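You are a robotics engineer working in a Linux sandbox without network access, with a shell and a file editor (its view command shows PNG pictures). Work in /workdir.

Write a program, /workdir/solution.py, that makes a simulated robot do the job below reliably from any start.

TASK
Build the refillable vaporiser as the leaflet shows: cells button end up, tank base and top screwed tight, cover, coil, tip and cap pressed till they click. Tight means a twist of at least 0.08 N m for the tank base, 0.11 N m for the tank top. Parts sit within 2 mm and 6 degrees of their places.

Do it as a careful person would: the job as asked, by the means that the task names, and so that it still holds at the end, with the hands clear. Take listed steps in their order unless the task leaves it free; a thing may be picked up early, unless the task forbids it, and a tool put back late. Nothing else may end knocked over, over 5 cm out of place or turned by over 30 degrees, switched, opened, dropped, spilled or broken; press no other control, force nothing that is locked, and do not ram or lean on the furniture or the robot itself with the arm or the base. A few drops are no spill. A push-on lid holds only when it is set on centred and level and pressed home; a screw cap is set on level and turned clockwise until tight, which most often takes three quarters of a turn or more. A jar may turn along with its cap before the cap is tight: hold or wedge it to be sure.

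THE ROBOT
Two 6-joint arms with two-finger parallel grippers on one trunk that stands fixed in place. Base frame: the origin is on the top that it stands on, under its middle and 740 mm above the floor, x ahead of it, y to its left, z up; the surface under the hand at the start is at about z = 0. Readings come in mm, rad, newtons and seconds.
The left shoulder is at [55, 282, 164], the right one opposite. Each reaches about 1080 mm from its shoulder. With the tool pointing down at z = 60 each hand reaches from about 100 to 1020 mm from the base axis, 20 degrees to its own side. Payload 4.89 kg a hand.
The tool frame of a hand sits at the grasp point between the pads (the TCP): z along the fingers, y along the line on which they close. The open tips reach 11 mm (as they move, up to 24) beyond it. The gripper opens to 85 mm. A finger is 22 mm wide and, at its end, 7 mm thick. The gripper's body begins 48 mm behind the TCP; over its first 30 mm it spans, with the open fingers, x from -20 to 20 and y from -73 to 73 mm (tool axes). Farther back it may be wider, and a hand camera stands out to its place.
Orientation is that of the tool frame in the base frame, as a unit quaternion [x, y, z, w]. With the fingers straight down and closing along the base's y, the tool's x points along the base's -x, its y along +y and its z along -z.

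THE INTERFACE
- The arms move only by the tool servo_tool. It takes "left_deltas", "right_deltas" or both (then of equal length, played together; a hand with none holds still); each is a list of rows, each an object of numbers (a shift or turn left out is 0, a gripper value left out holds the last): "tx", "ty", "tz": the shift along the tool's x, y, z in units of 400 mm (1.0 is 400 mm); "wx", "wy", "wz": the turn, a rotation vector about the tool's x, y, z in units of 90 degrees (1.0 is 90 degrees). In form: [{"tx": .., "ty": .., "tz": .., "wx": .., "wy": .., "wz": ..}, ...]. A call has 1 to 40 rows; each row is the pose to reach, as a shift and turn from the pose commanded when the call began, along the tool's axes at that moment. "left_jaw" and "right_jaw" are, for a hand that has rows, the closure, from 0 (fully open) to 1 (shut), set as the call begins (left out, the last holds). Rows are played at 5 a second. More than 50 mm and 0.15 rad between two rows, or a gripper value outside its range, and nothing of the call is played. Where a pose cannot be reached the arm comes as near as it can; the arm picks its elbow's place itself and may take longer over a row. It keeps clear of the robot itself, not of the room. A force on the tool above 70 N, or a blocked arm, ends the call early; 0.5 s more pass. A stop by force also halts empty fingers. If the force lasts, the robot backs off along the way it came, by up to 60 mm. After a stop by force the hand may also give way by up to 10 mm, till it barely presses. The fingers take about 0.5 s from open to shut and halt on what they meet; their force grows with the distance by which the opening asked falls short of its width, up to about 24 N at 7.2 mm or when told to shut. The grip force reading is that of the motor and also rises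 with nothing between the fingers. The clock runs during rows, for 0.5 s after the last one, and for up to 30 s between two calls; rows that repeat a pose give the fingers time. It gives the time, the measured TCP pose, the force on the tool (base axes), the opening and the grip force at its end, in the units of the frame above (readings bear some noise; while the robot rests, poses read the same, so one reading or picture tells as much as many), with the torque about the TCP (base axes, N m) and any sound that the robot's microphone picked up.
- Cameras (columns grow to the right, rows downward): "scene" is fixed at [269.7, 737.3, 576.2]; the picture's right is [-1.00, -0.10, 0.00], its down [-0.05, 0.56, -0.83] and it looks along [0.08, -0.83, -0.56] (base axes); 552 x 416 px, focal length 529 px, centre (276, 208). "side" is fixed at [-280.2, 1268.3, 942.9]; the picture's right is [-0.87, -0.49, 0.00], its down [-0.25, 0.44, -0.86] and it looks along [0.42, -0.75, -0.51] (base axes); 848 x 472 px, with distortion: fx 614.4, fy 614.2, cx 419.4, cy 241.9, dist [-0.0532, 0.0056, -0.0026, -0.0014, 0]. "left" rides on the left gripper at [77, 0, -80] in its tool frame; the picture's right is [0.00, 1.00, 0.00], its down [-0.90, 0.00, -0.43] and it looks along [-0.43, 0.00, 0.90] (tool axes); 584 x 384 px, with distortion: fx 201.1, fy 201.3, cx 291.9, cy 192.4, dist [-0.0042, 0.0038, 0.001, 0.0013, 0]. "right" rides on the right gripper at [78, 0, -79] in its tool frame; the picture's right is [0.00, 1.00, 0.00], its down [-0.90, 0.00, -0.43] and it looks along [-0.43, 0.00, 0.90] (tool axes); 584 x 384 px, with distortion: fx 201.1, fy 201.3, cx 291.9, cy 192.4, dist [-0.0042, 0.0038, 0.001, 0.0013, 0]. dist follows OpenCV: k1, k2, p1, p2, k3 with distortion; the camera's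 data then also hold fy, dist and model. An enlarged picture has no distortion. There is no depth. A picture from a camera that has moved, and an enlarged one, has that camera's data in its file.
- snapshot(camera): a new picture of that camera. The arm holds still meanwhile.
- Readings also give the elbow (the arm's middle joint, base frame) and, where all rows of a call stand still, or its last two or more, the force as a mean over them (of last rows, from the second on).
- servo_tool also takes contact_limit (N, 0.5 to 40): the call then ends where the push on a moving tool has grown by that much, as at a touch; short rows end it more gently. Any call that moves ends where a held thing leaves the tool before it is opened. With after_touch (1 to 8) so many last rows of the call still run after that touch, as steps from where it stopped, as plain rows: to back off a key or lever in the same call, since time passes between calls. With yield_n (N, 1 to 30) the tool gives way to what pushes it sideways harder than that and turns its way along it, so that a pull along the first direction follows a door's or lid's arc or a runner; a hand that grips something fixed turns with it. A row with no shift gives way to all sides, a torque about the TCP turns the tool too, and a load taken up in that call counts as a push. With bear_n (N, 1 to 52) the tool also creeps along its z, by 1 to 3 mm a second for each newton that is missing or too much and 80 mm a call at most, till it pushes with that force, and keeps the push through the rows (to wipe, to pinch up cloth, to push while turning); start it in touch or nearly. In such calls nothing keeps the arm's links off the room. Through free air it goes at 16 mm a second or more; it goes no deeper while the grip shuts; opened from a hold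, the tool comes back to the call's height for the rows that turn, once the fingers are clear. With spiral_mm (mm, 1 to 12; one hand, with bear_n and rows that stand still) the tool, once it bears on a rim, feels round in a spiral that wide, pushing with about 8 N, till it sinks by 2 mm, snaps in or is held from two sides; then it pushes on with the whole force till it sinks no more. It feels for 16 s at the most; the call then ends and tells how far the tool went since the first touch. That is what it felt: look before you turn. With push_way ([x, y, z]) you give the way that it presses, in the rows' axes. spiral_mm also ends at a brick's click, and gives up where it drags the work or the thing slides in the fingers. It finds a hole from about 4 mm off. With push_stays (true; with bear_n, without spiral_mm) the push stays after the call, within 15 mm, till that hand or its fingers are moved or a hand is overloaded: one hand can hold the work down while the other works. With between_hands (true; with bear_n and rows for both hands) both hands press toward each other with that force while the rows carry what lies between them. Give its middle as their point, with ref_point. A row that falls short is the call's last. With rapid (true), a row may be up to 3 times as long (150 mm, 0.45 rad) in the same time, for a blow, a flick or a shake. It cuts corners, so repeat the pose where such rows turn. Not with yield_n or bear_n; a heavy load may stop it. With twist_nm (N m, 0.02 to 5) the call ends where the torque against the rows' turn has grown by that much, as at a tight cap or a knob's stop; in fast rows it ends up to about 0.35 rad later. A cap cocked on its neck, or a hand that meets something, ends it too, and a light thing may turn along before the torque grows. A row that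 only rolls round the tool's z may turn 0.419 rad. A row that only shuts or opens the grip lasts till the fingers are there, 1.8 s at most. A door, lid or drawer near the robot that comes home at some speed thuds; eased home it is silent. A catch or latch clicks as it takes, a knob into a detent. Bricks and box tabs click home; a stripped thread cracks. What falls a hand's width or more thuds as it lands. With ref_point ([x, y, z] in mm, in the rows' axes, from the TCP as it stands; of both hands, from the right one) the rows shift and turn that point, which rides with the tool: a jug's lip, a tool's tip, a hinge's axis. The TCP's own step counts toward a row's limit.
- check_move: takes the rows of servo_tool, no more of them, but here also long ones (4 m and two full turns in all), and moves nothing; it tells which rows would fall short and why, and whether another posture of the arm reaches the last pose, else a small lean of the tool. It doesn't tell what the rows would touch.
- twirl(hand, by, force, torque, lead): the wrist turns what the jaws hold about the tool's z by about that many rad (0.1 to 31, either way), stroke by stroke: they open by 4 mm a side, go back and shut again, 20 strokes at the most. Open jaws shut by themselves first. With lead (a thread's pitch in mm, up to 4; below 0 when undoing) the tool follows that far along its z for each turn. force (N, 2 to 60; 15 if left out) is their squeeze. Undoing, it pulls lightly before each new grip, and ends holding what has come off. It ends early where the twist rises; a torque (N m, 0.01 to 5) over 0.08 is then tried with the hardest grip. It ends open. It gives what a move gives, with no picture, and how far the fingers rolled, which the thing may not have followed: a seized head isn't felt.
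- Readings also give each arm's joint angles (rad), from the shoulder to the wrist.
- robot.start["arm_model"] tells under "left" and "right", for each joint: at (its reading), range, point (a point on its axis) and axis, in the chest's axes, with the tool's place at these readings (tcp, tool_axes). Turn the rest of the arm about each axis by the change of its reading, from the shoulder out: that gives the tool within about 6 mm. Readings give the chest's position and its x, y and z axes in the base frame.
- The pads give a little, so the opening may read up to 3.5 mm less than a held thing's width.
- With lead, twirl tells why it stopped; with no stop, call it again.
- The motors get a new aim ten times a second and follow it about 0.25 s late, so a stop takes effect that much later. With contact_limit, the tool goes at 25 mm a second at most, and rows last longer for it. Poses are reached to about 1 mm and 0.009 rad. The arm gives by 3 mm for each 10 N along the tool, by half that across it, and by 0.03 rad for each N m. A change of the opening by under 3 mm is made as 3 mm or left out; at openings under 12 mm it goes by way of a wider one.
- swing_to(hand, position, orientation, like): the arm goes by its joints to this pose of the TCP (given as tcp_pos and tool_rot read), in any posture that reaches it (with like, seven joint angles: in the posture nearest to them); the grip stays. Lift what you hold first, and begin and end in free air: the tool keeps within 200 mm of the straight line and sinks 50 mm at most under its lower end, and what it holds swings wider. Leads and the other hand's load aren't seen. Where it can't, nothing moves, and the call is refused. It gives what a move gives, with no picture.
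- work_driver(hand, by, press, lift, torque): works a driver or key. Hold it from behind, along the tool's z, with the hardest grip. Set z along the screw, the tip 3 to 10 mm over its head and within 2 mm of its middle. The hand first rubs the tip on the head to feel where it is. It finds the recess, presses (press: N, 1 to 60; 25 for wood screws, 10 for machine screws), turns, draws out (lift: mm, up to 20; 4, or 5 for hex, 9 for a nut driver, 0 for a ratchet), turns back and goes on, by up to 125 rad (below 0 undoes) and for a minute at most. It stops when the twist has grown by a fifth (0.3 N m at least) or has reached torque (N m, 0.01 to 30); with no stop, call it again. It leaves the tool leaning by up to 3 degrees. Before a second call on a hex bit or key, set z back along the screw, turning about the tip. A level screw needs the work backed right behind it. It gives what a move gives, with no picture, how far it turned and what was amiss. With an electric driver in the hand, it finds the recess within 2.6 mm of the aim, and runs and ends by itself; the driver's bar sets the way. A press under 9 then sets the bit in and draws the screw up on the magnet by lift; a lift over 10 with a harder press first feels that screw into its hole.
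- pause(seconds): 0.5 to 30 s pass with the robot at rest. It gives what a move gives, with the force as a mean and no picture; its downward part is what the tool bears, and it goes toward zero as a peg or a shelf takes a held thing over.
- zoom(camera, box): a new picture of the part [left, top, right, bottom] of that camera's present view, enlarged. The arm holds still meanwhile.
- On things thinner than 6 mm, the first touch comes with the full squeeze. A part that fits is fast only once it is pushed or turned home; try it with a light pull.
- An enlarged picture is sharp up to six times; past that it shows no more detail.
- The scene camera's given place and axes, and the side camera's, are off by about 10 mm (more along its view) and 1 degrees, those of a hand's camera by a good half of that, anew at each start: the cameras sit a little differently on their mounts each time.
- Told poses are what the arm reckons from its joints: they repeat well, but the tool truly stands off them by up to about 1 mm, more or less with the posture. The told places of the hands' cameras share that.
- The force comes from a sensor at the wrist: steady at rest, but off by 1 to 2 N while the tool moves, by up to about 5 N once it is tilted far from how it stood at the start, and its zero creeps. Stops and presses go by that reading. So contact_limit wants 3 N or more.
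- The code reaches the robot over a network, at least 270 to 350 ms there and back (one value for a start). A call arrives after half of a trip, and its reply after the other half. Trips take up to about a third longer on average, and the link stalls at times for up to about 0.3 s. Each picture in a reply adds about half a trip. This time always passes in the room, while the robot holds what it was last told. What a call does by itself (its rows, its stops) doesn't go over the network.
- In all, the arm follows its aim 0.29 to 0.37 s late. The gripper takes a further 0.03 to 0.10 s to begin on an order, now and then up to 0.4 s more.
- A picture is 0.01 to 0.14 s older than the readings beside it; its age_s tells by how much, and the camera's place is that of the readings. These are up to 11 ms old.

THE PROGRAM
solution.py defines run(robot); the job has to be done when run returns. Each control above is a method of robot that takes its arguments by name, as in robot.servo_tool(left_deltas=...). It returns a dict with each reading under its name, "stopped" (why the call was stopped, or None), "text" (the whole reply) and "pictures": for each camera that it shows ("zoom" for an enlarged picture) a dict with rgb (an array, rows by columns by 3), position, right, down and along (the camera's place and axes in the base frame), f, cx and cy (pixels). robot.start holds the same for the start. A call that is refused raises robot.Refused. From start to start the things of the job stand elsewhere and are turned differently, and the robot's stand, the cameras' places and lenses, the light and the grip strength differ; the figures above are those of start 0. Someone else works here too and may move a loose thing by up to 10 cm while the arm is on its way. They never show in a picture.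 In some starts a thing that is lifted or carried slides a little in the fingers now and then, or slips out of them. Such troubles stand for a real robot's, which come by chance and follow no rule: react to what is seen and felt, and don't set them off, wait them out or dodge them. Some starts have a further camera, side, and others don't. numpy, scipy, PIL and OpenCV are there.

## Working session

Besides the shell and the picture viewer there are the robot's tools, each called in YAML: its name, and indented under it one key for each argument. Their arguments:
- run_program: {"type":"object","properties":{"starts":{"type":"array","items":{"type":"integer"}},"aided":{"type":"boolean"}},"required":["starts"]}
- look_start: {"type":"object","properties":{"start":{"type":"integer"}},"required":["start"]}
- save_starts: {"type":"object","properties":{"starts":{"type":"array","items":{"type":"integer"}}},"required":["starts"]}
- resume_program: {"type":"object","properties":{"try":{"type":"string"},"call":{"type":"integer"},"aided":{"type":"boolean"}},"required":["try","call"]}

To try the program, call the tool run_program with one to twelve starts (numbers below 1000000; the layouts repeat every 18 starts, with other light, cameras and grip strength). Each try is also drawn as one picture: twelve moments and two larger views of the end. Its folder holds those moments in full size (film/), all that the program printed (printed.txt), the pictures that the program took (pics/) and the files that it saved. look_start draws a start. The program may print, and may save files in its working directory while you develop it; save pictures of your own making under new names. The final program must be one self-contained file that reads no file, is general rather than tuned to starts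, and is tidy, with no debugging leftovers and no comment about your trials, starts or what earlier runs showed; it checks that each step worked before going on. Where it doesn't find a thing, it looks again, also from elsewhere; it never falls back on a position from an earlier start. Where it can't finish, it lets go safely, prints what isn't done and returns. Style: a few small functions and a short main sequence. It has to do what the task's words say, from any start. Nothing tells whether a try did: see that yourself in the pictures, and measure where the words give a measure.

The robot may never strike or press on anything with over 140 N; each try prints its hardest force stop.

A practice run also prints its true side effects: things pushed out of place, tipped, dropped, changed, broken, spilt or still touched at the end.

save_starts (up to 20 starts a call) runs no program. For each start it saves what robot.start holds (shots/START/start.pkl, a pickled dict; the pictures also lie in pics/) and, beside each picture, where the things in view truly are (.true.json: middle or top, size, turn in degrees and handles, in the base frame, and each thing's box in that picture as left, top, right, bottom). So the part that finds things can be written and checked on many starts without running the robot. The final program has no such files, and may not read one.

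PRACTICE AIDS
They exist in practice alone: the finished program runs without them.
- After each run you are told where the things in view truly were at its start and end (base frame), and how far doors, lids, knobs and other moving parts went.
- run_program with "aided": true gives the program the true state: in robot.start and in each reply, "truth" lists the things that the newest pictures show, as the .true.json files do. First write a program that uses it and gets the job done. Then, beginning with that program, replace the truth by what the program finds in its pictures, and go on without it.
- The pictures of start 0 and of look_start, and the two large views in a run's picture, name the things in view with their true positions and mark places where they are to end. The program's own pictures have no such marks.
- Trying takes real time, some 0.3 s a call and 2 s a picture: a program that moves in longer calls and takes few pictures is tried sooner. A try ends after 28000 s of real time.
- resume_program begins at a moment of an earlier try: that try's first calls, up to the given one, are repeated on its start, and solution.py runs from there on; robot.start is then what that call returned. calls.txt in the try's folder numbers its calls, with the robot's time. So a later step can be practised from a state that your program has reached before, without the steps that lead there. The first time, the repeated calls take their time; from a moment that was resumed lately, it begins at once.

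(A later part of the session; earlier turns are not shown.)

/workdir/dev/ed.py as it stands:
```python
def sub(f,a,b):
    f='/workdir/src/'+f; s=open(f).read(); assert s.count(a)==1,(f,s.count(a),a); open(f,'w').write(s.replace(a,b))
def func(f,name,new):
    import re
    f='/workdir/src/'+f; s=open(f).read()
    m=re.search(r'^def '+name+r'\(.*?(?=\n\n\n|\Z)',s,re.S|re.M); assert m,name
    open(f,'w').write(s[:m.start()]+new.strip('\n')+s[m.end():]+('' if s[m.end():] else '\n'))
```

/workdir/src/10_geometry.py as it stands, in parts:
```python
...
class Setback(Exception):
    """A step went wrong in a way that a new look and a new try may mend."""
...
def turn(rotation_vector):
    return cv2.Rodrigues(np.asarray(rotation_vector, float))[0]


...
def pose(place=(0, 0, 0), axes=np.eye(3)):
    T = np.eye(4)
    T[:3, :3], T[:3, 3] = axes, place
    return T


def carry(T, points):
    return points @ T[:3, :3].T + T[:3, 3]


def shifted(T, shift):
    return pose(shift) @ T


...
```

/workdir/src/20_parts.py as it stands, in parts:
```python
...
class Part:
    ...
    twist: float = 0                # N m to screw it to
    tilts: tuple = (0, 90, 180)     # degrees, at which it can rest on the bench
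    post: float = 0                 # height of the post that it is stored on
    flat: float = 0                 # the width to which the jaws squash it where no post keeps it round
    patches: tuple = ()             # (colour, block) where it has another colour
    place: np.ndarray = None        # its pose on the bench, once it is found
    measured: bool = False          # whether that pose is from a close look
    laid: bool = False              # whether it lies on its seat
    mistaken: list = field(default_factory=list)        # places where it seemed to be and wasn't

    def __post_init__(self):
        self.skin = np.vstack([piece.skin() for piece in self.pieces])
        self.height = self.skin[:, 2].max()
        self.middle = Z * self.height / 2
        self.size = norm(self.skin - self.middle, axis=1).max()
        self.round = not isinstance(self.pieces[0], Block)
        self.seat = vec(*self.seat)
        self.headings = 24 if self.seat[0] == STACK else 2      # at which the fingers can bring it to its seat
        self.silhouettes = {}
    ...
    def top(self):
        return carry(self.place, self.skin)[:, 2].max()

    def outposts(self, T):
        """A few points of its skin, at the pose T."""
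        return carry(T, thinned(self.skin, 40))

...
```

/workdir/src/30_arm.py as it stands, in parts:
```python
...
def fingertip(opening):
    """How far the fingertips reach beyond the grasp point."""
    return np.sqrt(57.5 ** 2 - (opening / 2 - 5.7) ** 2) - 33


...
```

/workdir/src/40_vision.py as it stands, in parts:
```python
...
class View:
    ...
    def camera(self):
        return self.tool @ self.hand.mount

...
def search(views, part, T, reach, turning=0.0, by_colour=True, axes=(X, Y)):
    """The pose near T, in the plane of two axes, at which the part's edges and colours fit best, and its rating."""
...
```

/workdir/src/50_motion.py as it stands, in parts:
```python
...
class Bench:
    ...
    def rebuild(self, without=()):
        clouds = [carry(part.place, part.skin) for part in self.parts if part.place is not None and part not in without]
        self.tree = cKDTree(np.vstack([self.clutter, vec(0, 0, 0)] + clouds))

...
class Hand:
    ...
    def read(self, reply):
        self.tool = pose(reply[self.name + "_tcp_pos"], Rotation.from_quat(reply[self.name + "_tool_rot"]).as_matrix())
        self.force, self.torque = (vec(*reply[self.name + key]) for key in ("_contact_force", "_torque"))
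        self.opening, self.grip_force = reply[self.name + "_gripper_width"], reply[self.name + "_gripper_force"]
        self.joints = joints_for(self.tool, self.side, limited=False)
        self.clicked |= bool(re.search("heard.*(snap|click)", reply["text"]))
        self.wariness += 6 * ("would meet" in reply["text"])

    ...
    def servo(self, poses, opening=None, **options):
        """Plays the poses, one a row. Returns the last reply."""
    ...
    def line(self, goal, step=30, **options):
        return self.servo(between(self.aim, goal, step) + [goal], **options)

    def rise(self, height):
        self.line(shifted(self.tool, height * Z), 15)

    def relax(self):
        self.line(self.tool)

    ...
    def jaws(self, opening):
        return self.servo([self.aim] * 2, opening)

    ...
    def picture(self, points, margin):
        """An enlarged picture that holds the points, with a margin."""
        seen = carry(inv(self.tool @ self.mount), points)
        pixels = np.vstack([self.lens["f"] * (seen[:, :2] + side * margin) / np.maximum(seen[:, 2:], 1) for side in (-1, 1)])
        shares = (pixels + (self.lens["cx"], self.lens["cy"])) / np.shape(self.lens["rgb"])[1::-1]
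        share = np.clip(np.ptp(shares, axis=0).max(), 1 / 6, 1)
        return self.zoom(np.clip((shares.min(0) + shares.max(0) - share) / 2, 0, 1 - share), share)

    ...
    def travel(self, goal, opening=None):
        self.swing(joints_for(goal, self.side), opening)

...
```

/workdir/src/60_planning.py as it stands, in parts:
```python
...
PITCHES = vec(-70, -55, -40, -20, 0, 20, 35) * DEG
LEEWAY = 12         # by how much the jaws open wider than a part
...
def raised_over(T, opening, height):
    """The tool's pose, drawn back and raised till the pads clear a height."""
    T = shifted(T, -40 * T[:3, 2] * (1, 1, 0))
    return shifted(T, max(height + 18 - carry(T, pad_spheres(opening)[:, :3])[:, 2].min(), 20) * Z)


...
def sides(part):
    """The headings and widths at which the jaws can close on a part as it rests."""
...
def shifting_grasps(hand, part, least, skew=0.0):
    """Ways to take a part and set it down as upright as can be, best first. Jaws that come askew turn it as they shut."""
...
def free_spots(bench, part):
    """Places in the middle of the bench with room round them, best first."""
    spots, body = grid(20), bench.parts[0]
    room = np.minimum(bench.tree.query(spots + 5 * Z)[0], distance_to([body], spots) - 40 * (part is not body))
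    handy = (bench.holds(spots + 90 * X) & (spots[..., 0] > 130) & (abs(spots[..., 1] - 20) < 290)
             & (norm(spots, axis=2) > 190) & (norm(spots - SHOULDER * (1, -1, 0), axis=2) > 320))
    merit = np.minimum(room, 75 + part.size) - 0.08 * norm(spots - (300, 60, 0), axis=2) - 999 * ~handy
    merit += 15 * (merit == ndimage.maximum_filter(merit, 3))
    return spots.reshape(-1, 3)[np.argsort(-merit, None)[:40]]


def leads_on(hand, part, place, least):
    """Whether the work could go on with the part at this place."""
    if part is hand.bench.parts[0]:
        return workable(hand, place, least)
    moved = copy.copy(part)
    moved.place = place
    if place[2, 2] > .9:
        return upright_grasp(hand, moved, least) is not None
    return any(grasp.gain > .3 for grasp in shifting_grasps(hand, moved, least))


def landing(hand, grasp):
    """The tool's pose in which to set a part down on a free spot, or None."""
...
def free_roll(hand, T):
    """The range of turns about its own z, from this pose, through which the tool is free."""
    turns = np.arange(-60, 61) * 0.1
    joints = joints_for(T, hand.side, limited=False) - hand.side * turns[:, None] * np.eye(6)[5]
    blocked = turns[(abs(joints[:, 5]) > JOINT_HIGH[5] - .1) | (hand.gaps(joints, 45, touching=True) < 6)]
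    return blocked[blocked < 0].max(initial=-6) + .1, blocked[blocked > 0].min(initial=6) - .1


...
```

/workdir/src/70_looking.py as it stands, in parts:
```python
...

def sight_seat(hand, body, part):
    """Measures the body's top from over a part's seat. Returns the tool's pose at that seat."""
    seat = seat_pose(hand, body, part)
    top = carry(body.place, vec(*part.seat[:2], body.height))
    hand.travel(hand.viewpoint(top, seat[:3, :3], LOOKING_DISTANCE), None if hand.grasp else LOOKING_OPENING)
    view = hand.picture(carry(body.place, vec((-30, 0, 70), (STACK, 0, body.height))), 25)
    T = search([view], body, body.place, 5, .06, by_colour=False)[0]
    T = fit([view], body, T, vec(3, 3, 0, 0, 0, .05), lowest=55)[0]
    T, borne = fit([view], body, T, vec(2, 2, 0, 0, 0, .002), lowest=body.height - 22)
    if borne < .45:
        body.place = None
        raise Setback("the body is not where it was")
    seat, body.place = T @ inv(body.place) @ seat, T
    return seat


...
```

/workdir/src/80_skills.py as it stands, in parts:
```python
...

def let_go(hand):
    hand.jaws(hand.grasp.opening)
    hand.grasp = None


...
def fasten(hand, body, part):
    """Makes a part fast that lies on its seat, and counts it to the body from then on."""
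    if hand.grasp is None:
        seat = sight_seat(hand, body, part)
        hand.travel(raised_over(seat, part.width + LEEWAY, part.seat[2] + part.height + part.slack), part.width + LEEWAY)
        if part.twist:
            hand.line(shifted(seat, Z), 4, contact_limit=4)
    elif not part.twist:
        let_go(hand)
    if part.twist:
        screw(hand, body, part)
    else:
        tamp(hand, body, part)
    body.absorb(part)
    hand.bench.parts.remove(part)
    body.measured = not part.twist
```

```bash
cd /workdir; cat > /tmp/e.py <<'E'
exec(open('/workdir/dev/ed.py').read())
func('80_skills.py','tamp','''
def crosswise(hand, body, part):
    """The tool's axes as they are and, for a ring, turned by as much of a right angle as there is room for."""
    hand.bench.rebuild([body, part])
    angle = np.clip(max(free_roll(hand, hand.tool), key=abs), -np.pi / 2, np.pi / 2)
    return [hand.aim[:3, :3] @ turn(by * Z) for by in (0, angle)[:1 + (part.tamp > 0)]]


def centre(hand, body, part, seat):
    """Nudges a ring that hangs over its seat to the middle, from four sides."""
    for axes in crosswise(hand, body, part):
        hand.line(pose(seat[:3, 3] + 3 * Z, axes), 4, contact_limit=4)
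        hand.jaws(part.width + .7)
        hand.jaws(part.width + 1.5 * LEEWAY)


def press(hand, part, home):
    """Presses down with the fingertips, till the part clicks if it is one that does. Returns whether it is home."""
    above = shifted(home, (part.slack + 8) * Z)
    hand.line(above, 15)
    part.laid = bool(hand.line(shifted(home, -4 * Z), 2, contact_limit=4)["stopped"])
    for force in ((12, 20, 30, 40, 50) if part.clicks else (9,)) * part.laid:
        hand.servo([hand.aim] * 8, bear_n=force)
        if hand.clicked:
            break
    hand.relax()
    is_home = part.laid and hand.tool[2, 3] - home[2, 3] < 2 and (hand.clicked or not part.clicks)
    hand.line(above, 15)
    return is_home


def tamp(hand, body, part):
    """Presses a part home; a soft ring from two sides, since it may hang aslant."""
    home = carry(body.place, part.seat + (part.height + fingertip(part.tamp)) * Z)
    hand.line(pose(home + (part.slack + 8) * Z, hand.aim[:3, :3]), 15)
    hand.jaws(part.tamp)
    needed, results = 1 + (part.flat > 0), []
    for aside, axes in itertools.product((0, 1.2, -1.2), crosswise(hand, body, part)):
        results.append(press(hand, part, pose(home + aside * axes[:, 1], axes)))
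        if (is_home := sum(results[-needed:]) == needed) or not part.laid:
            break
    hand.rise(25)
    if is_home and part.flat:
        miss = seen_off(hand, part, body.place @ pose(part.seat))
        is_home, part.laid = miss < 2.5, miss < np.inf
    if not is_home:
        raise Setback(f"the {part.name} is not {'home' if part.laid else 'on its seat'}")
''')
sub('80_skills.py','''        hand.travel(raised_over(seat, part.width + LEEWAY, part.seat[2] + part.height + part.slack), part.width + LEEWAY)
        if part.twist:
            hand.line(shifted(seat, Z), 4, contact_limit=4)
''','''        opening = part.width + 1.5 * LEEWAY
        hand.travel(raised_over(seat, opening, part.seat[2] + part.height + part.slack), opening)
        if part.twist:
            hand.line(shifted(seat, Z), 4, contact_limit=4)
        elif part.tamp:
            centre(hand, body, part, seat)
''')
sub('70_looking.py','''def sight_seat(hand''','''def seen_off(hand, part, T):
    """How far from a pose a new picture shows a part's colours; endless where it doesn't show them."""
    view = hand.picture(part.outposts(T), 12)
    found, rating = search([view], part, T, 8, axes=view.camera[:3, :2].T)
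    return norm((found - T)[:3, 3]) if rating > .05 else np.inf


def sight_seat(hand''')
sub('60_planning.py','''    return any(grasp.gain > .3 for grasp in shifting_grasps(hand, moved, least))
''','''    righting = [grasp for grasp in shifting_grasps(hand, moved, least) if grasp.gain > .3 and grasp.pitch > PITCHES[0] + .02]
    return any(landing(hand, grasp) is not None for grasp in righting[:1])
''')
sub('60_planning.py','''    merit += 15 * (merit''','''    merit -= 25 * sum(norm(spots - (*spot[:2], 0), axis=2) < 30 for spot in part.landings)
    merit += 15 * (merit''')
sub('20_parts.py','''    mistaken: list = field(default_factory=list)        # places where it seemed to be and wasn't
''','''    mistaken: list = field(default_factory=list)        # places where it seemed to be and wasn't
    landings: list = field(default_factory=list)        # places where it has been set down
''')
sub('80_skills.py','''    let_go(hand)
    hand.line(raised_over(hand.tool, grasp.opening, part.top()), 10)
''','''    part.landings.append(T[:3, 3])
    let_go(hand)
    hand.line(raised_over(hand.tool, grasp.opening, part.top()), 10)
''')
E
python /tmp/e.py; cat dev/p2.py; (python dev/p2.py 0 1 2 3 4 5 6 7 8 > /tmp/o1 2>&1 &  python dev/p2.py 9 10 11 12 13 14 15 16 17 > /tmp/o2 2>&1; wait); cat /tmp/o1 /tmp/o2 | cut -c1-330
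```

```text
exec(open('/workdir/dev/lib.py').read())
import time
for k in map(int,sys.argv[1:]):
    b,L,R=scene(k); t0=time.time(); out=[]; body=b.parts[0]
    st=pickle.load(open(f'/workdir/shots/{k}/start.pkl','rb')); b0=Bench(make_kit()); b0.rebuild(); R0.start=st; l,r=Hand(R0,'left',b0),Hand(R0,'right',b0); l.other,r.other=r,l
    for h in (l,r): h.joints=joints_for(shifted(h.tool,max(360-h.tool[2,3],0)*Z),h.side,False)
    pass
    b.rebuild([body]); w=workable(L,body.place,4)
    for p in list(b.parts):
        if p is body and w: continue
        try:
            for i in range(4):
                b.rebuild([p]); lookouts(L,carry(p.place,p.middle),0); g=choose_grasp(L,p,False)
                if g.for_building: break
                T=landing(L,g); p.place=T@g.hold; out.append("%s %s %.0f>%.0f"%(p.name.split()[-1],p.place[:2,3].round().astype(int).tolist(),np.degrees(np.arcsin(-g.tool[2,0])),g.pitch/DEG))
                if p is body: break
            if p is not body:
                S=seat_pose(L,body,p)
                if p.twist: out.append('roll %.1f %.1f'%free_roll(L,S))
        except Setback as e: out.append('FAIL '+str(e))
        if p is not body: body.absorb(p); b.parts.remove(p)
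    print(k,round(time.time()-t0),' | '.join(out),flush=True)
0 10 roll -1.4 4.2 | coil [220, -120] -55>35 | roll -1.4 4.2 | tip [200, 80] 35>-55
1 11 roll -1.5 4.2 | coil [220, 120] 20>-70 | roll -1.5 4.2 | tip [240, 71] -0>0 | tip [240, 60] -55>35
2 13 roll -1.6 4.0 | coil [220, -60] 35>-55 | top [220, -60] 35>35 | roll -1.6 4.0 | tip [220, -60] 20>-70
3 16 roll -1.5 4.1 | coil [274, 100] 0>0 | coil [260, 100] 35>-55 | roll -1.5 4.1 | tip [260, 100] 20>-70 | cap [260, 100] 20>20
4 14 cover [180, 80] -0>0 | roll -1.6 4.0 | coil [200, 0] 20>-70 | tube [200, 120] -20>-20 | roll -1.6 4.0 | tip [200, 100] 20>-70
5 11 roll -0.2 1.8 | coil [400, 180] 35>-55 | top [220, -20] 20>20 | roll 0.0 2.6 | tip [220, 0] 20>-70
6 10 body [500, -260] -0>0 | roll -1.5 4.2 | coil [200, 20] 20>-70 | roll -1.5 4.2 | tip [240, 20] 20>-70
7 19 roll -1.5 4.2 | coil [314, -60] -55>-55 | coil [320, -80] 35>-55 | roll -1.5 4.2 | tip [220, -120] 20>-70 | cap [300, -80] -20>-20
8 17 roll -1.6 4.1 | coil [295, 28] 0>0 | coil [300, 40] 35>-55 | tube [300, 40] -20>-20 | roll -1.6 4.1 | tip [140, -200] 20>-70
9 21 cell [443, 303] 20>20 | cell [420, 260] -55>35 | cover [200, 40] 20>20 | roll -1.5 4.1 | coil [200, 40] 35>-55 | roll -1.5 4.1 | tip [292, 52] -0>0 | tip [300, 60] 35>-55
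10 13 roll -1.3 4.3 | coil [315, 72] -0>0 | coil [320, 60] 35>-55 | roll -1.6 4.1 | tip [296, 70] 0>0 | tip [300, 60] -55>35
11 16 base [340, -35] 35>-55 | base [340, -20] -55>35 | roll -1.7 4.0 | coil [340, -7] -0>0 | coil [340, -20] -55>35 | roll -1.7 4.0 | tip [320, -20] 20>-70
12 19 roll -1.6 4.1 | coil [400, 260] -55>35 | roll -1.6 4.1 | tip [180, 120] 35>-55 | cap [180, 120] -20>-20
13 23 base [400, 280] 20>20 | roll -1.5 4.2 | coil [310, 50] -0>0 | coil [300, 40] 35>-55 | tube [400, 280] 20>20 | roll -1.5 4.2 | tip [308, 28] 0>0 | tip [300, 20] 35>-55
14 16 body [420, 260] -0>0 | roll -0.6 4.3 | coil [180, 80] 35>-55 | tube [180, 80] -20>-20 | roll -1.2 4.0 | tip [249, 40] -0>0 | tip [260, 40] 35>-55
15 13 roll -1.6 4.0 | coil [140, -180] 20>-70 | roll -1.6 4.0 | tip [440, 189] 0>0 | tip [180, -200] 35>-55
16 17 cover [420, 300] 20>20 | roll -1.6 4.1 | coil [145, -128] -40>-40 | coil [140, -140] 35>-55 | tube [400, 260] -20>-20 | roll -1.6 4.1 | tip [380, 240] 35>-55 | cap [180, -80] 20>20
17 10 roll -1.5 4.1 | coil [440, 240] 35>-55 | roll -1.5 4.1 | tip [180, -80] -70>20
```

```bash
cd /workdir && ls && ls src dev && wc -l src/*.py && cat dev/build.sh && cat dev/tail.py && cat dev/sb.sh
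```

```text
dev
layouts.py
pics
runs
shots
solution.py
src
start0
dev:
M006.pkl
build.sh
c1.py
c2.py
c3.py
c4.py
c5.py
c6.py
c7.py
c8.py
cal1.py
cal2.py
cal_005_start15_left_cam.pkl
cal_005_start15_left_tcp.pkl
cal_005_start15_right_cam.pkl
cal_005_start15_right_tcp.pkl
cal_005_start3_left_cam.pkl
cal_005_start3_left_tcp.pkl
cal_005_start3_right_cam.pkl
cal_005_start3_right_tcp.pkl
col.py
crops.py
dbg.py
e1.py
e2.py
e3.py
ed.py
explib.py
h1.py
h2.py
kin.py
ks.py
lib.py
m1.py
mosaic.py
mount0.npy
mount1.npy
mount10.npy
mount11.npy
mount12.npy
mount13.npy
mount14.npy
mount15.npy
mount16.npy
mount17.npy
mount2.npy
mount3.npy
mount4.npy
mount5.npy
mount6.npy
mount7.npy
mount8.npy
mount9.npy
ortho.py
p1.py
p2.py
p3.py
p4.py
p5.py
s1.py
s2.py
s3.py
s4.py
s5.py
s6.py
s7.py
s8.py
sb.sh
scene0.pkl
scene1.pkl
scene10.pkl
scene11.pkl
scene12.pkl
scene13.pkl
scene14.pkl
scene15.pkl
scene16.pkl
scene17.pkl
scene2.pkl
scene3.pkl
scene4.pkl
scene5.pkl
scene6.pkl
scene7.pkl
scene8.pkl
scene9.pkl
sheet.py
show.sh
stations.py
t1.py
t2.py
t3.py
t4.py
t5.py
tail.py
tail_a.py
tail_b.py
tail_drop.py
tail_probe.py
tail_seal.py
tamps.py
tube.py
vis0.py
w1.py
w2.py
x1.py
x2.py
x3.py
x4.py

src:
10_geometry.py
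20_parts.py
30_arm.py
40_vision.py
45_chart.py
50_motion.py
60_planning.py
70_looking.py
80_skills.py
90_main.py
   88 src/10_geometry.py
  238 src/20_parts.py
   87 src/30_arm.py
  272 src/40_vision.py
   85 src/45_chart.py
  231 src/50_motion.py
  213 src/60_planning.py
  140 src/70_looking.py
  234 src/80_skills.py
   97 src/90_main.py
 1685 total
#!/bin/bash
# dev/build.sh [final]
cd /workdir
if [ "$1" = final ]; then cat src/*.py > solution.py; else
(cat src/*.py; echo; echo "DEV_WRAPPED = [n for n in 'find_parts tune_camera inspect sight_seat still_there sight_hold take put_down lay slip_in tamp screw tighten fasten recover make_room'.split() if n in globals()]"; cat dev/tail.py) > solution.py; fi
python -c "import ast;ast.parse(open('solution.py').read())" && wc -l solution.py


# ======================= dev logging
import pickle, time, functools, traceback
np.set_printoptions(precision=2, suppress=True, linewidth=200)
LOG = open('log.txt', 'w'); META = []; KEPT = [0]; STATE = {}
def log(*a): print(*a, file=LOG, flush=True)
_print = print
def print(*a, **k):
    _print(*a, **k)
    if 'file' not in k: log('PRINT', *a)
def keep(name, view, items=()):
    im = view.rgb[:, :, ::-1].copy()
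    for pieces, T in items:
        for q in view.trace(pieces, inv(view.camera) @ T)[1]:
            x, y = np.round(q).astype(int)
            if 0 <= x < im.shape[1] and 0 <= y < im.shape[0]: im[y, x] = (255, 0, 255)
    cv2.imwrite(f'k{KEPT[0]:03d}_{name}_{view.n}.jpg'.replace(' ', '_'), im, [1, 90]); KEPT[0] += 1
    return KEPT[0] - 1
def extra(reply):
    return ' | '.join(l for l in reply['text'].split('\n') if not re.match(r'^(t:|left_|right_|chest|head pan|(left|right) joints allow|truth)', l))
class Logged:
    def __init__(s, robot): s.r = robot; s.start = robot.start; s.Refused = robot.Refused; s.n = 0; s.truth = {}; s.h = 'left'; s.note(robot.start)
    def note(s, r):
        for t in r.get('truth') or []: s.truth.setdefault(t['name'], []).append((s.n, t))
    def __getattr__(s, name):
        def call(**k):
            try: r = getattr(s.r, name)(**k)
            except s.Refused as e: log('   REFUSED', name, e); raise
            s.n += 1; s.note(r)
            if name in ('zoom', 'snapshot'): return r
            if name == 'check_move': log(f'   #{s.n} check_move', r['text'][:150].replace('\n', ' ')); return r
            h = k.get('hand') or ('left' if 'left_deltas' in k else 'right' if 'right_deltas' in k else s.h); s.h = h
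            opts = ' '.join(f"{a.split('_')[-1] if a.endswith('jaw') else a.split('_')[0]}={85 * (1 - b) if a.endswith('jaw') else b:.3g}" for a, b in k.items() if not a.endswith('deltas') and not isinstance(b, str))
            f = lambda v: ' '.join(f'{x:g}' for x in v)
            log(f"   #{s.n} t{r['t']:.0f} {h[0]}{len(k.get(h + '_deltas', []))} {opts} p {f(r[h + '_tcp_pos'])} F {f(r[h + '_contact_force'])} Tz {r[h + '_torque'][2]} w {r[h + '_gripper_width']} {r[h + '_gripper_force']} {re.sub(r'[(].*?[)]: |the force on the tool |; the commanded pose[^|]*', '', extra(r).replace("hand out of reach, approached as far as the arm can", "SHORT"))[:130]}")
            return r
        return call
_vi = View.__init__
def _view_init(s, picture, hand):
    _vi(s, picture, hand); s.n = hand.robot.n
    META.append(dict(n=s.n, f=s.focal, cx=s.centre[0] + .5, cy=s.centre[1] + .5, tool=s.tool, opening=s.opening, joints=hand.joints, other=hand.other.joints))
View.__init__ = _view_init
def brief(T): return 'None' if T is None else f"{T[:3, 3].round(1)} yaw {np.degrees(yaw_of(T[:3, 0])):.1f} z{T[:3, 2].round(3).tolist()}"
TN = {'body': 'vaporiser body', 'first cell': 'battery cell', 'second cell': 'battery cell', 'cover': 'cell cover', 'coil': 'heating coil', 'tube': 'tank tube'}
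def versus(part, T):
    seen = STATE['robot'].truth.get(TN.get(part.name, part.name))
    if not seen or T is None: return ''
    c = carry(T, part.middle if part.name != 'body' else 38 * Z); n = seen[-1][0]
    t = min((t for m, t in seen if m == n), key=lambda t: norm(vec(*t['centre']) - c))
    return f"(vs truth@{n} {(c - t['centre']).round(1)} tilt {t.get('tilt')} yaw {t.get('yaw')})"
def wrap(name, after=None):
    f = globals()[name]
    @functools.wraps(f)
    def g(*a, **k):
        STATE['in'] = STATE.get('in', []) + [name]; t0 = time.process_time()
        if after is None: log(name.upper(), *[x.name for x in a if isinstance(x, Part)], f'cpu {t0:.0f}')
        try: r = f(*a, **k)
        finally: STATE['in'] = STATE['in'][:-1]
        if after: after(r, *a, **k)
        return r
    globals()[name] = g
def _identify(r, views, part, spots, reach):
    if STATE['in'][-1] in ('measure', 'find_parts'): log(f'  identify {part.name} {r[0][1]:.2f}', brief(r[0][0]), versus(part, r[0][0])); META.append(dict(identify=STATE['in'][-1], part=part.name, built=len(part.pieces), views=[v.n for v in views], spots=spots, result=r[0], truth=STATE['robot'].truth.get(TN.get(part.name, part.name), [])[-2:]))
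def _fit(r, views, part, guess, leeway, *a, **k):
    where = STATE['in'][-1]
    if where == 'measure': STATE.setdefault('fits', []).append(r)
    elif where != 'calibrate':
        ks = [keep(where + '_' + part.name, v, [(part.pieces, r[0])]) for v in views]
        d = r[0] @ pose(part.middle) - guess @ pose(part.middle)
        if where == 'sight_hold': d = inv(views[0].tool) @ d
        log(f'  fit k{ks} {where} {part.name} borne {r[1]:.2f} moved {d[:3, 3].round(2)} {np.degrees(norm(rotation_vector(r[0][:3, :3] @ guess[:3, :3].T))):.1f}deg ->', brief(r[0]), versus(part, r[0]))
        META.append(dict(fit=where, part=part.name, built=len(part.pieces), views=[v.n for v in views], guess=guess, result=r[0], borne=r[1], mount=views[0].hand.mount))
def _measure(T, views, part, point):
    fits = STATE.pop('fits', []); ks = [keep('inspect_' + part.name, v, [(part.pieces, T)] * (T is not None)) for v in views]
    log(f'  measure k{ks} {part.name}', ' '.join(f'{np.degrees(np.arccos(np.clip(S[2, 2], -1, 1))):.0f}:{b:.2f}' for S, b in fits), brief(T), versus(part, T))
wrap('measure', _measure); wrap('identify', _identify); wrap('fit', _fit)
wrap('search', lambda r, views, part, *a, **k: STATE['in'][-1] != 'identify' and log(f"  search {STATE['in'][-1]} {part.name} {r[1]:.2f} off {(r[0] - a[0])[:3, 3].round(1)} n {views[0].n}"))
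wrap('calibrate', lambda r, hand, *a: log('  calibrate', brief(r[0]), r[1], 'mount', hand.mount[:3, 3]))
wrap('check_hold', lambda r, hand: log(f'  slide {r:.1f}'))
wrap('choose_grasp', lambda g, *a, **k: log(f'  grasp building={g.for_building} pitch {np.degrees(np.arcsin(-g.tool[2, 0])):.0f}>{g.pitch / DEG:.0f} w {g.width:.1f} at {g.tool[:3, 3].round(1)} yaw {np.degrees(yaw_of(g.tool[:3, 1])) - 90:.0f}'))
for name in DEV_WRAPPED: wrap(name)
_run = run
def run(robot):
    STATE['robot'] = robot = Logged(robot)
    try: _run(robot)
    except Exception: log(traceback.format_exc()); raise
    finally: pickle.dump(META, open('meta.pkl', 'wb')); log('END cpu', time.process_time())
#!/bin/bash
# setbacks with call numbers
awk '{ if (match($0,/^   #[0-9]+/)) n=substr($1,2)+0; if ($0 ~ /PRINT|REFUSED|thud|crack|out of reach|left the tool/) print n": "substr($0,1,150) }' /workdir/runs/$1/log.txt | sed -E 's/ +/ /g'
```

```bash
cd /workdir && cat src/80_skills.py src/90_main.py
```

```text
# ------------------------------------------------------------------ handling

def holding(hand, width):
    return hand.grip_force > .8 and width - 7 < hand.opening < width + 2.5


def take(hand, grasp):
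    part = grasp.part
    above = raised_over(grasp.tool, grasp.opening, part.top())
    hand.travel(above, grasp.opening)
    in_place = still_there(hand, part)
    if in_place:
        hand.line(grasp.tool, 6, contact_limit=5)
        in_place = still_there(hand, part)
    hold, part.place = inv(hand.tool) @ part.place, None
    if not in_place:
        raise Setback(f"the {part.name} has moved")
    if norm((hold - grasp.hold)[:3, 3]) > 3:
        raise Setback(f"the fingers met something on their way to the {part.name}")
    seeming = sight_hold(hand, part, hold)
    hand.jaws(grasp.width - part.squeeze)
    if not holding(hand, grasp.width):
        hand.jaws(grasp.opening)
        raise Setback(f"the fingers missed the {part.name}")
    grasp.bias = inv(seeming) @ hold
    grasp.hold = shifted(hold, (grasp.hold - hold)[1, 3] * Y)
    hand.grasp = grasp
    hand.line(above, 10)
    if not holding(hand, grasp.width):
        raise Setback(f"the {part.name} has slipped out")


def check_hold(hand):
    """Takes up how the held part has slid in the fingers, and returns by how much."""
    grasp = hand.grasp
    if not holding(hand, grasp.width):
        raise Setback(f"the {grasp.part.name} has slipped out")
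    if grasp.squashed:
        return 0
    hold = sight_hold(hand, grasp.part, grasp.hold @ inv(grasp.bias)) @ grasp.bias
    hold = shifted(hold, (grasp.hold - hold)[1, 3] * Y)
    slide = norm(grasp.part.outposts(hold) - grasp.part.outposts(grasp.hold), axis=1).max()
    if slide > 1.2:
        grasp.hold = hold
    return slide


def let_go(hand):
    hand.jaws(hand.grasp.opening)
    hand.grasp = None


def put_down(hand):
    """Sets the held part on a free spot of the bench."""
    grasp, part = hand.grasp, hand.grasp.part
    hand.bench.rebuild()
    if (goal := landing(hand, grasp)) is None:
        raise Setback(f"there is no room to set the {part.name} down")
    hand.travel(shifted(goal, 30 * Z))
    check_hold(hand)
    goal = shifted(goal, -part.outposts(goal @ grasp.hold)[:, 2].min() * Z)
    if not hand.line(shifted(goal, 7 * Z), 4, contact_limit=4)["stopped"]:
        hand.line(shifted(goal, -6 * Z), 1, contact_limit=3)
    T = hand.tool @ grasp.hold
    part.place = part.resting(carry(T, part.middle), T[:3, :3])
    part.landings.append(T[:3, 3])
    let_go(hand)
    hand.line(raised_over(hand.tool, grasp.opening, part.top()), 10)


def slip_in(hand, part, goal, offsets):
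    """Lowers the held part toward its seat, at one offset after the other till it enters."""
    def excess():
        return hand.tool[2, 3] - goal[2, 3]
    for offset in offsets:
        aside = goal @ pose((*offset, 0))
        hand.line(shifted(aside, excess() * Z))
        if not hand.line(shifted(aside, -3.5 * Z), 2.5, contact_limit=4)["stopped"]:
            return False
        if excess() > 2:
            hand.servo([hand.aim] * 8, bear_n=6)
            hand.relax()
        if not holding(hand, part.width):
            return False
        if excess() < part.slack:
            return True
        hand.rise(3)
    return False


def lay(hand, body, part, seat):
    """Brings the held part onto its seat."""
    ring = [(np.cos(a), np.sin(a)) for a in circle(6)]
    headroom = (body.height - part.seat[2] + 14) * Z
    for offsets in (vec((0, 0), *ring) * 1.1, vec((0, 0), *ring)[:, ::-1] * 2):
        hand.travel(shifted(seat, headroom))
        if not still_there(hand, body):
            body.measured = False
            raise Setback("the body has moved")
        if check_hold(hand) > 4:
            raise Setback(f"the {part.name} has slid in the fingers")
        hold = hand.grasp.hold
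        axes = seat[:3, :3] @ turn(np.cross(Z, hold[:3, 2]))
        goal, hand.clicked = pose(carry(body.place, part.seat) - axes @ hold[:3, 3], axes), False
        if hand.grasp.squashed:       # it gets round again, and drops onto its seat, once it is let go
            hand.line(shifted(goal, headroom - 13 * Z), 4)
            let_go(hand)
        if hand.grasp is None or slip_in(hand, part, goal, offsets):
            part.laid = True
            return
        hand.line(shifted(seat, headroom), 10)
        seat = sight_seat(hand, body, part)
    raise Setback(f"the {part.name} doesn't go onto its seat")


def crosswise(hand, body, part):
    """The tool's axes as they are and, for a ring, turned by as much of a right angle as there is room for."""
    hand.bench.rebuild([body, part])
    angle = np.clip(max(free_roll(hand, hand.tool), key=abs), -np.pi / 2, np.pi / 2)
    return [hand.aim[:3, :3] @ turn(by * Z) for by in (0, angle)[:1 + (part.tamp > 0)]]


def centre(hand, body, part, seat):
    """Nudges a ring that hangs over its seat to the middle, from four sides."""
    for axes in crosswise(hand, body, part):
        hand.line(pose(seat[:3, 3] + 3 * Z, axes), 4, contact_limit=4)
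        hand.jaws(part.width + .7)
        hand.jaws(part.width + 1.5 * LEEWAY)


def press(hand, part, home):
    """Presses down with the fingertips, till the part clicks if it is one that does. Returns whether it is home."""
    above = shifted(home, (part.slack + 8) * Z)
    hand.line(above, 15)
    part.laid = bool(hand.line(shifted(home, -4 * Z), 2, contact_limit=4)["stopped"])
    for force in ((12, 20, 30, 40, 50) if part.clicks else (9,)) * part.laid:
        hand.servo([hand.aim] * 8, bear_n=force)
        if hand.clicked:
            break
    hand.relax()
    is_home = part.laid and hand.tool[2, 3] - home[2, 3] < 2 and (hand.clicked or not part.clicks)
    hand.line(above, 15)
    return is_home


def tamp(hand, body, part):
    """Presses a part home; a soft ring from two sides, since it may hang aslant."""
    home = carry(body.place, part.seat + (part.height + fingertip(part.tamp)) * Z)
    hand.line(pose(home + (part.slack + 8) * Z, hand.aim[:3, :3]), 15)
    hand.jaws(part.tamp)
    needed, results = 1 + (part.flat > 0), []
    for aside, axes in itertools.product((0, 1.2, -1.2), crosswise(hand, body, part)):
        results.append(press(hand, part, pose(home + aside * axes[:, 1], axes)))
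        if (is_home := sum(results[-needed:]) == needed) or not part.laid:
            break
    hand.rise(25)
    if is_home and part.flat:
        miss = seen_off(hand, part, body.place @ pose(part.seat))
        is_home, part.laid = miss < 2.5, miss < np.inf
    if not is_home:
        raise Setback(f"the {part.name} is not {'home' if part.laid else 'on its seat'}")


def grip_again(hand, part):
    hand.jaws(part.width - part.squeeze)
    if not holding(hand, part.width):
        hand.jaws(part.width + LEEWAY)
        part.laid = False
        raise Setback(f"the {part.name} is not on its seat")


def tighten(hand, part):
    """Turns on in small steps, bearing down so that the body stays. Returns whether the twist was reached."""
    hand.pause()
    idle = hand.torque[2]
    grip_again(hand, part)
    for step in range(12):
        hand.roll(.07, .1, bear_n=13 + step)
        if tight := hand.torque[2] - idle > part.twist:
            break
    hand.relax()
    hand.jaws(part.width + LEEWAY)
    return tight


def screw(hand, body, part):
    """Screws a part down, stroke by stroke, and tightens it."""
    hand.bench.rebuild([body, part])
    for _ in range(18):
        back, ahead = free_roll(hand, hand.tool)
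        if hand.grasp is None:
            hand.roll(back, .4)
            ahead -= back
            grip_again(hand, part)
        firm = hand.roll(ahead, .2 if hand.grasp is None else .14, bear_n=9, twist_nm=.07)["stopped"]
        hand.relax()
        hand.jaws(part.width + LEEWAY)
        if hand.grasp is not None:
            hand.line(hand.tool @ hand.grasp.hold @ pose(part.gripped_at(), hand.grasp.hold[:3, :3].T))
            hand.grasp = None
        if firm:
            back, ahead = free_roll(hand, hand.tool)
            hand.roll(min(max(ahead - 1, back), 0), .4)
            if tighten(hand, part):
                break
    else:
        raise Setback(f"the {part.name} doesn't get tight")
    excess = hand.tool[2, 3] - (part.seat + part.gripped_at())[2]
    hand.line(raised_over(hand.tool, hand.opening, part.seat[2] + part.height), 10)
    if excess > 2:
        raise Setback(f"the {part.name} binds before it is down")


def fasten(hand, body, part):
    """Makes a part fast that lies on its seat, and counts it to the body from then on."""
    if hand.grasp is None:
        seat = sight_seat(hand, body, part)
        opening = part.width + 1.5 * LEEWAY
        hand.travel(raised_over(seat, opening, part.seat[2] + part.height + part.slack), opening)
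        if part.twist:
            hand.line(shifted(seat, Z), 4, contact_limit=4)
        elif part.tamp:
            centre(hand, body, part, seat)
    elif not part.twist:
        let_go(hand)
    if part.twist:
        screw(hand, body, part)
    else:
        tamp(hand, body, part)
    body.absorb(part)
    hand.bench.parts.remove(part)
    body.measured = not part.twist


# ------------------------------------------------------------- the sequence

def fetch(hand, part):
    """Takes a part. Returns whether it is held as it is built in; if not, it has been set down in a better way."""
    inspect(hand, part, yaw_of(-choose_grasp(hand, part, checked=False).tool[:3, 0]))
    grasp = choose_grasp(hand, part)
    take(hand, grasp)
    if not grasp.for_building:
        put_down(hand)
    return grasp.for_building


def make_room(hand):
    """Lifts both hands, and stretches the other arm upward."""
    for each in (hand, hand.other):
        each.line(shifted(each.tool, max(360 - each.tool[2, 3], 0) * Z))
    hand.bench.rebuild()
    hand.bench.admit(np.vstack([hand.spheres(), hand.other.spheres()]))
    if hand.other.route(PARKED, 85) is None:
        hand.swing(ASIDE)
    hand.other.swing(PARKED)


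def advance(hand, body, part):
    """Takes the next step toward having a part built in."""
    hand.bench.rebuild([body])
    if abs(hand.other.joints - PARKED).max() > .3:
        make_room(hand)
    elif hand.bench.in_doubt or body.place is None or part.place is None and not part.laid:
        find_parts(hand)
    elif not body.measured:
        inspect(hand, body, yaw_of(body.place[:3, 0]))
        body.measured = True
    elif part.laid:
        fasten(hand, body, part)
    elif not workable(hand, body.place, 0 if body.height > 77 else 4):
        body.measured = False
        fetch(hand, body)
    else:
        seat = sight_seat(hand, body, part)
        if fetch(hand, part):
            lay(hand, body, part, seat)
            fasten(hand, body, part)


def recover(hand, body):
    """Gets the hand empty and clear of the work. What has slipped out over its seat may lie there."""
    if (grasp := hand.grasp) is not None and (grasp.part.laid or not holding(hand, grasp.width)):
        if grasp.for_building and body.place is not None:
            grasp.part.laid |= norm((hand.tool @ grasp.hold)[:2, 3] - carry(body.place, grasp.part.seat)[:2]) < 5
        let_go(hand)
    if hand.tool[2, 3] < 220 and joints_for(shifted(hand.tool, 40 * Z), hand.side) is not None:
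        hand.rise(40)
    if hand.grasp is not None:
        put_down(hand)


def build_in(hand, body, part):
    """Works at a part till it is in and fast. Returns whether it is."""
    hand.wariness, troubled, last_setback = 0, False, None
    for _ in range(MOST_STEPS):
        try:
            if troubled:
                recover(hand, body)
            troubled = False
            advance(hand, body, part)
        except (Setback, hand.robot.Refused) as setback:
            print(f"Setback: {setback}")
            hand.bench.in_doubt |= str(setback) == last_setback
            troubled, last_setback = True, str(setback)
        if part not in hand.bench.parts:
            return True
    return False


def withdraw(hand, body):
    """Leaves the work; what the hand can't take anywhere else, it sets down on the spot."""
    try:
        recover(hand, body)
    except (Setback, hand.robot.Refused):
        if hand.grasp is not None:
            hand.line(shifted(hand.tool, -hand.tool[2, 3] * Z), 4, contact_limit=4)
            let_go(hand)
            hand.rise(60)


def run(robot):
    body, *parts = make_kit()
    bench = Bench([body, *parts])
    hand, other = Hand(robot, "left", bench), Hand(robot, "right", bench)
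    hand.other, other.other = other, hand
    for part in parts:
        if not build_in(hand, body, part):
            break
    withdraw(hand, body)
    left = [part.name for part in parts if part in bench.parts]
    print("Not done: " + ", ".join(left) if left else "The vaporiser is built.")
```

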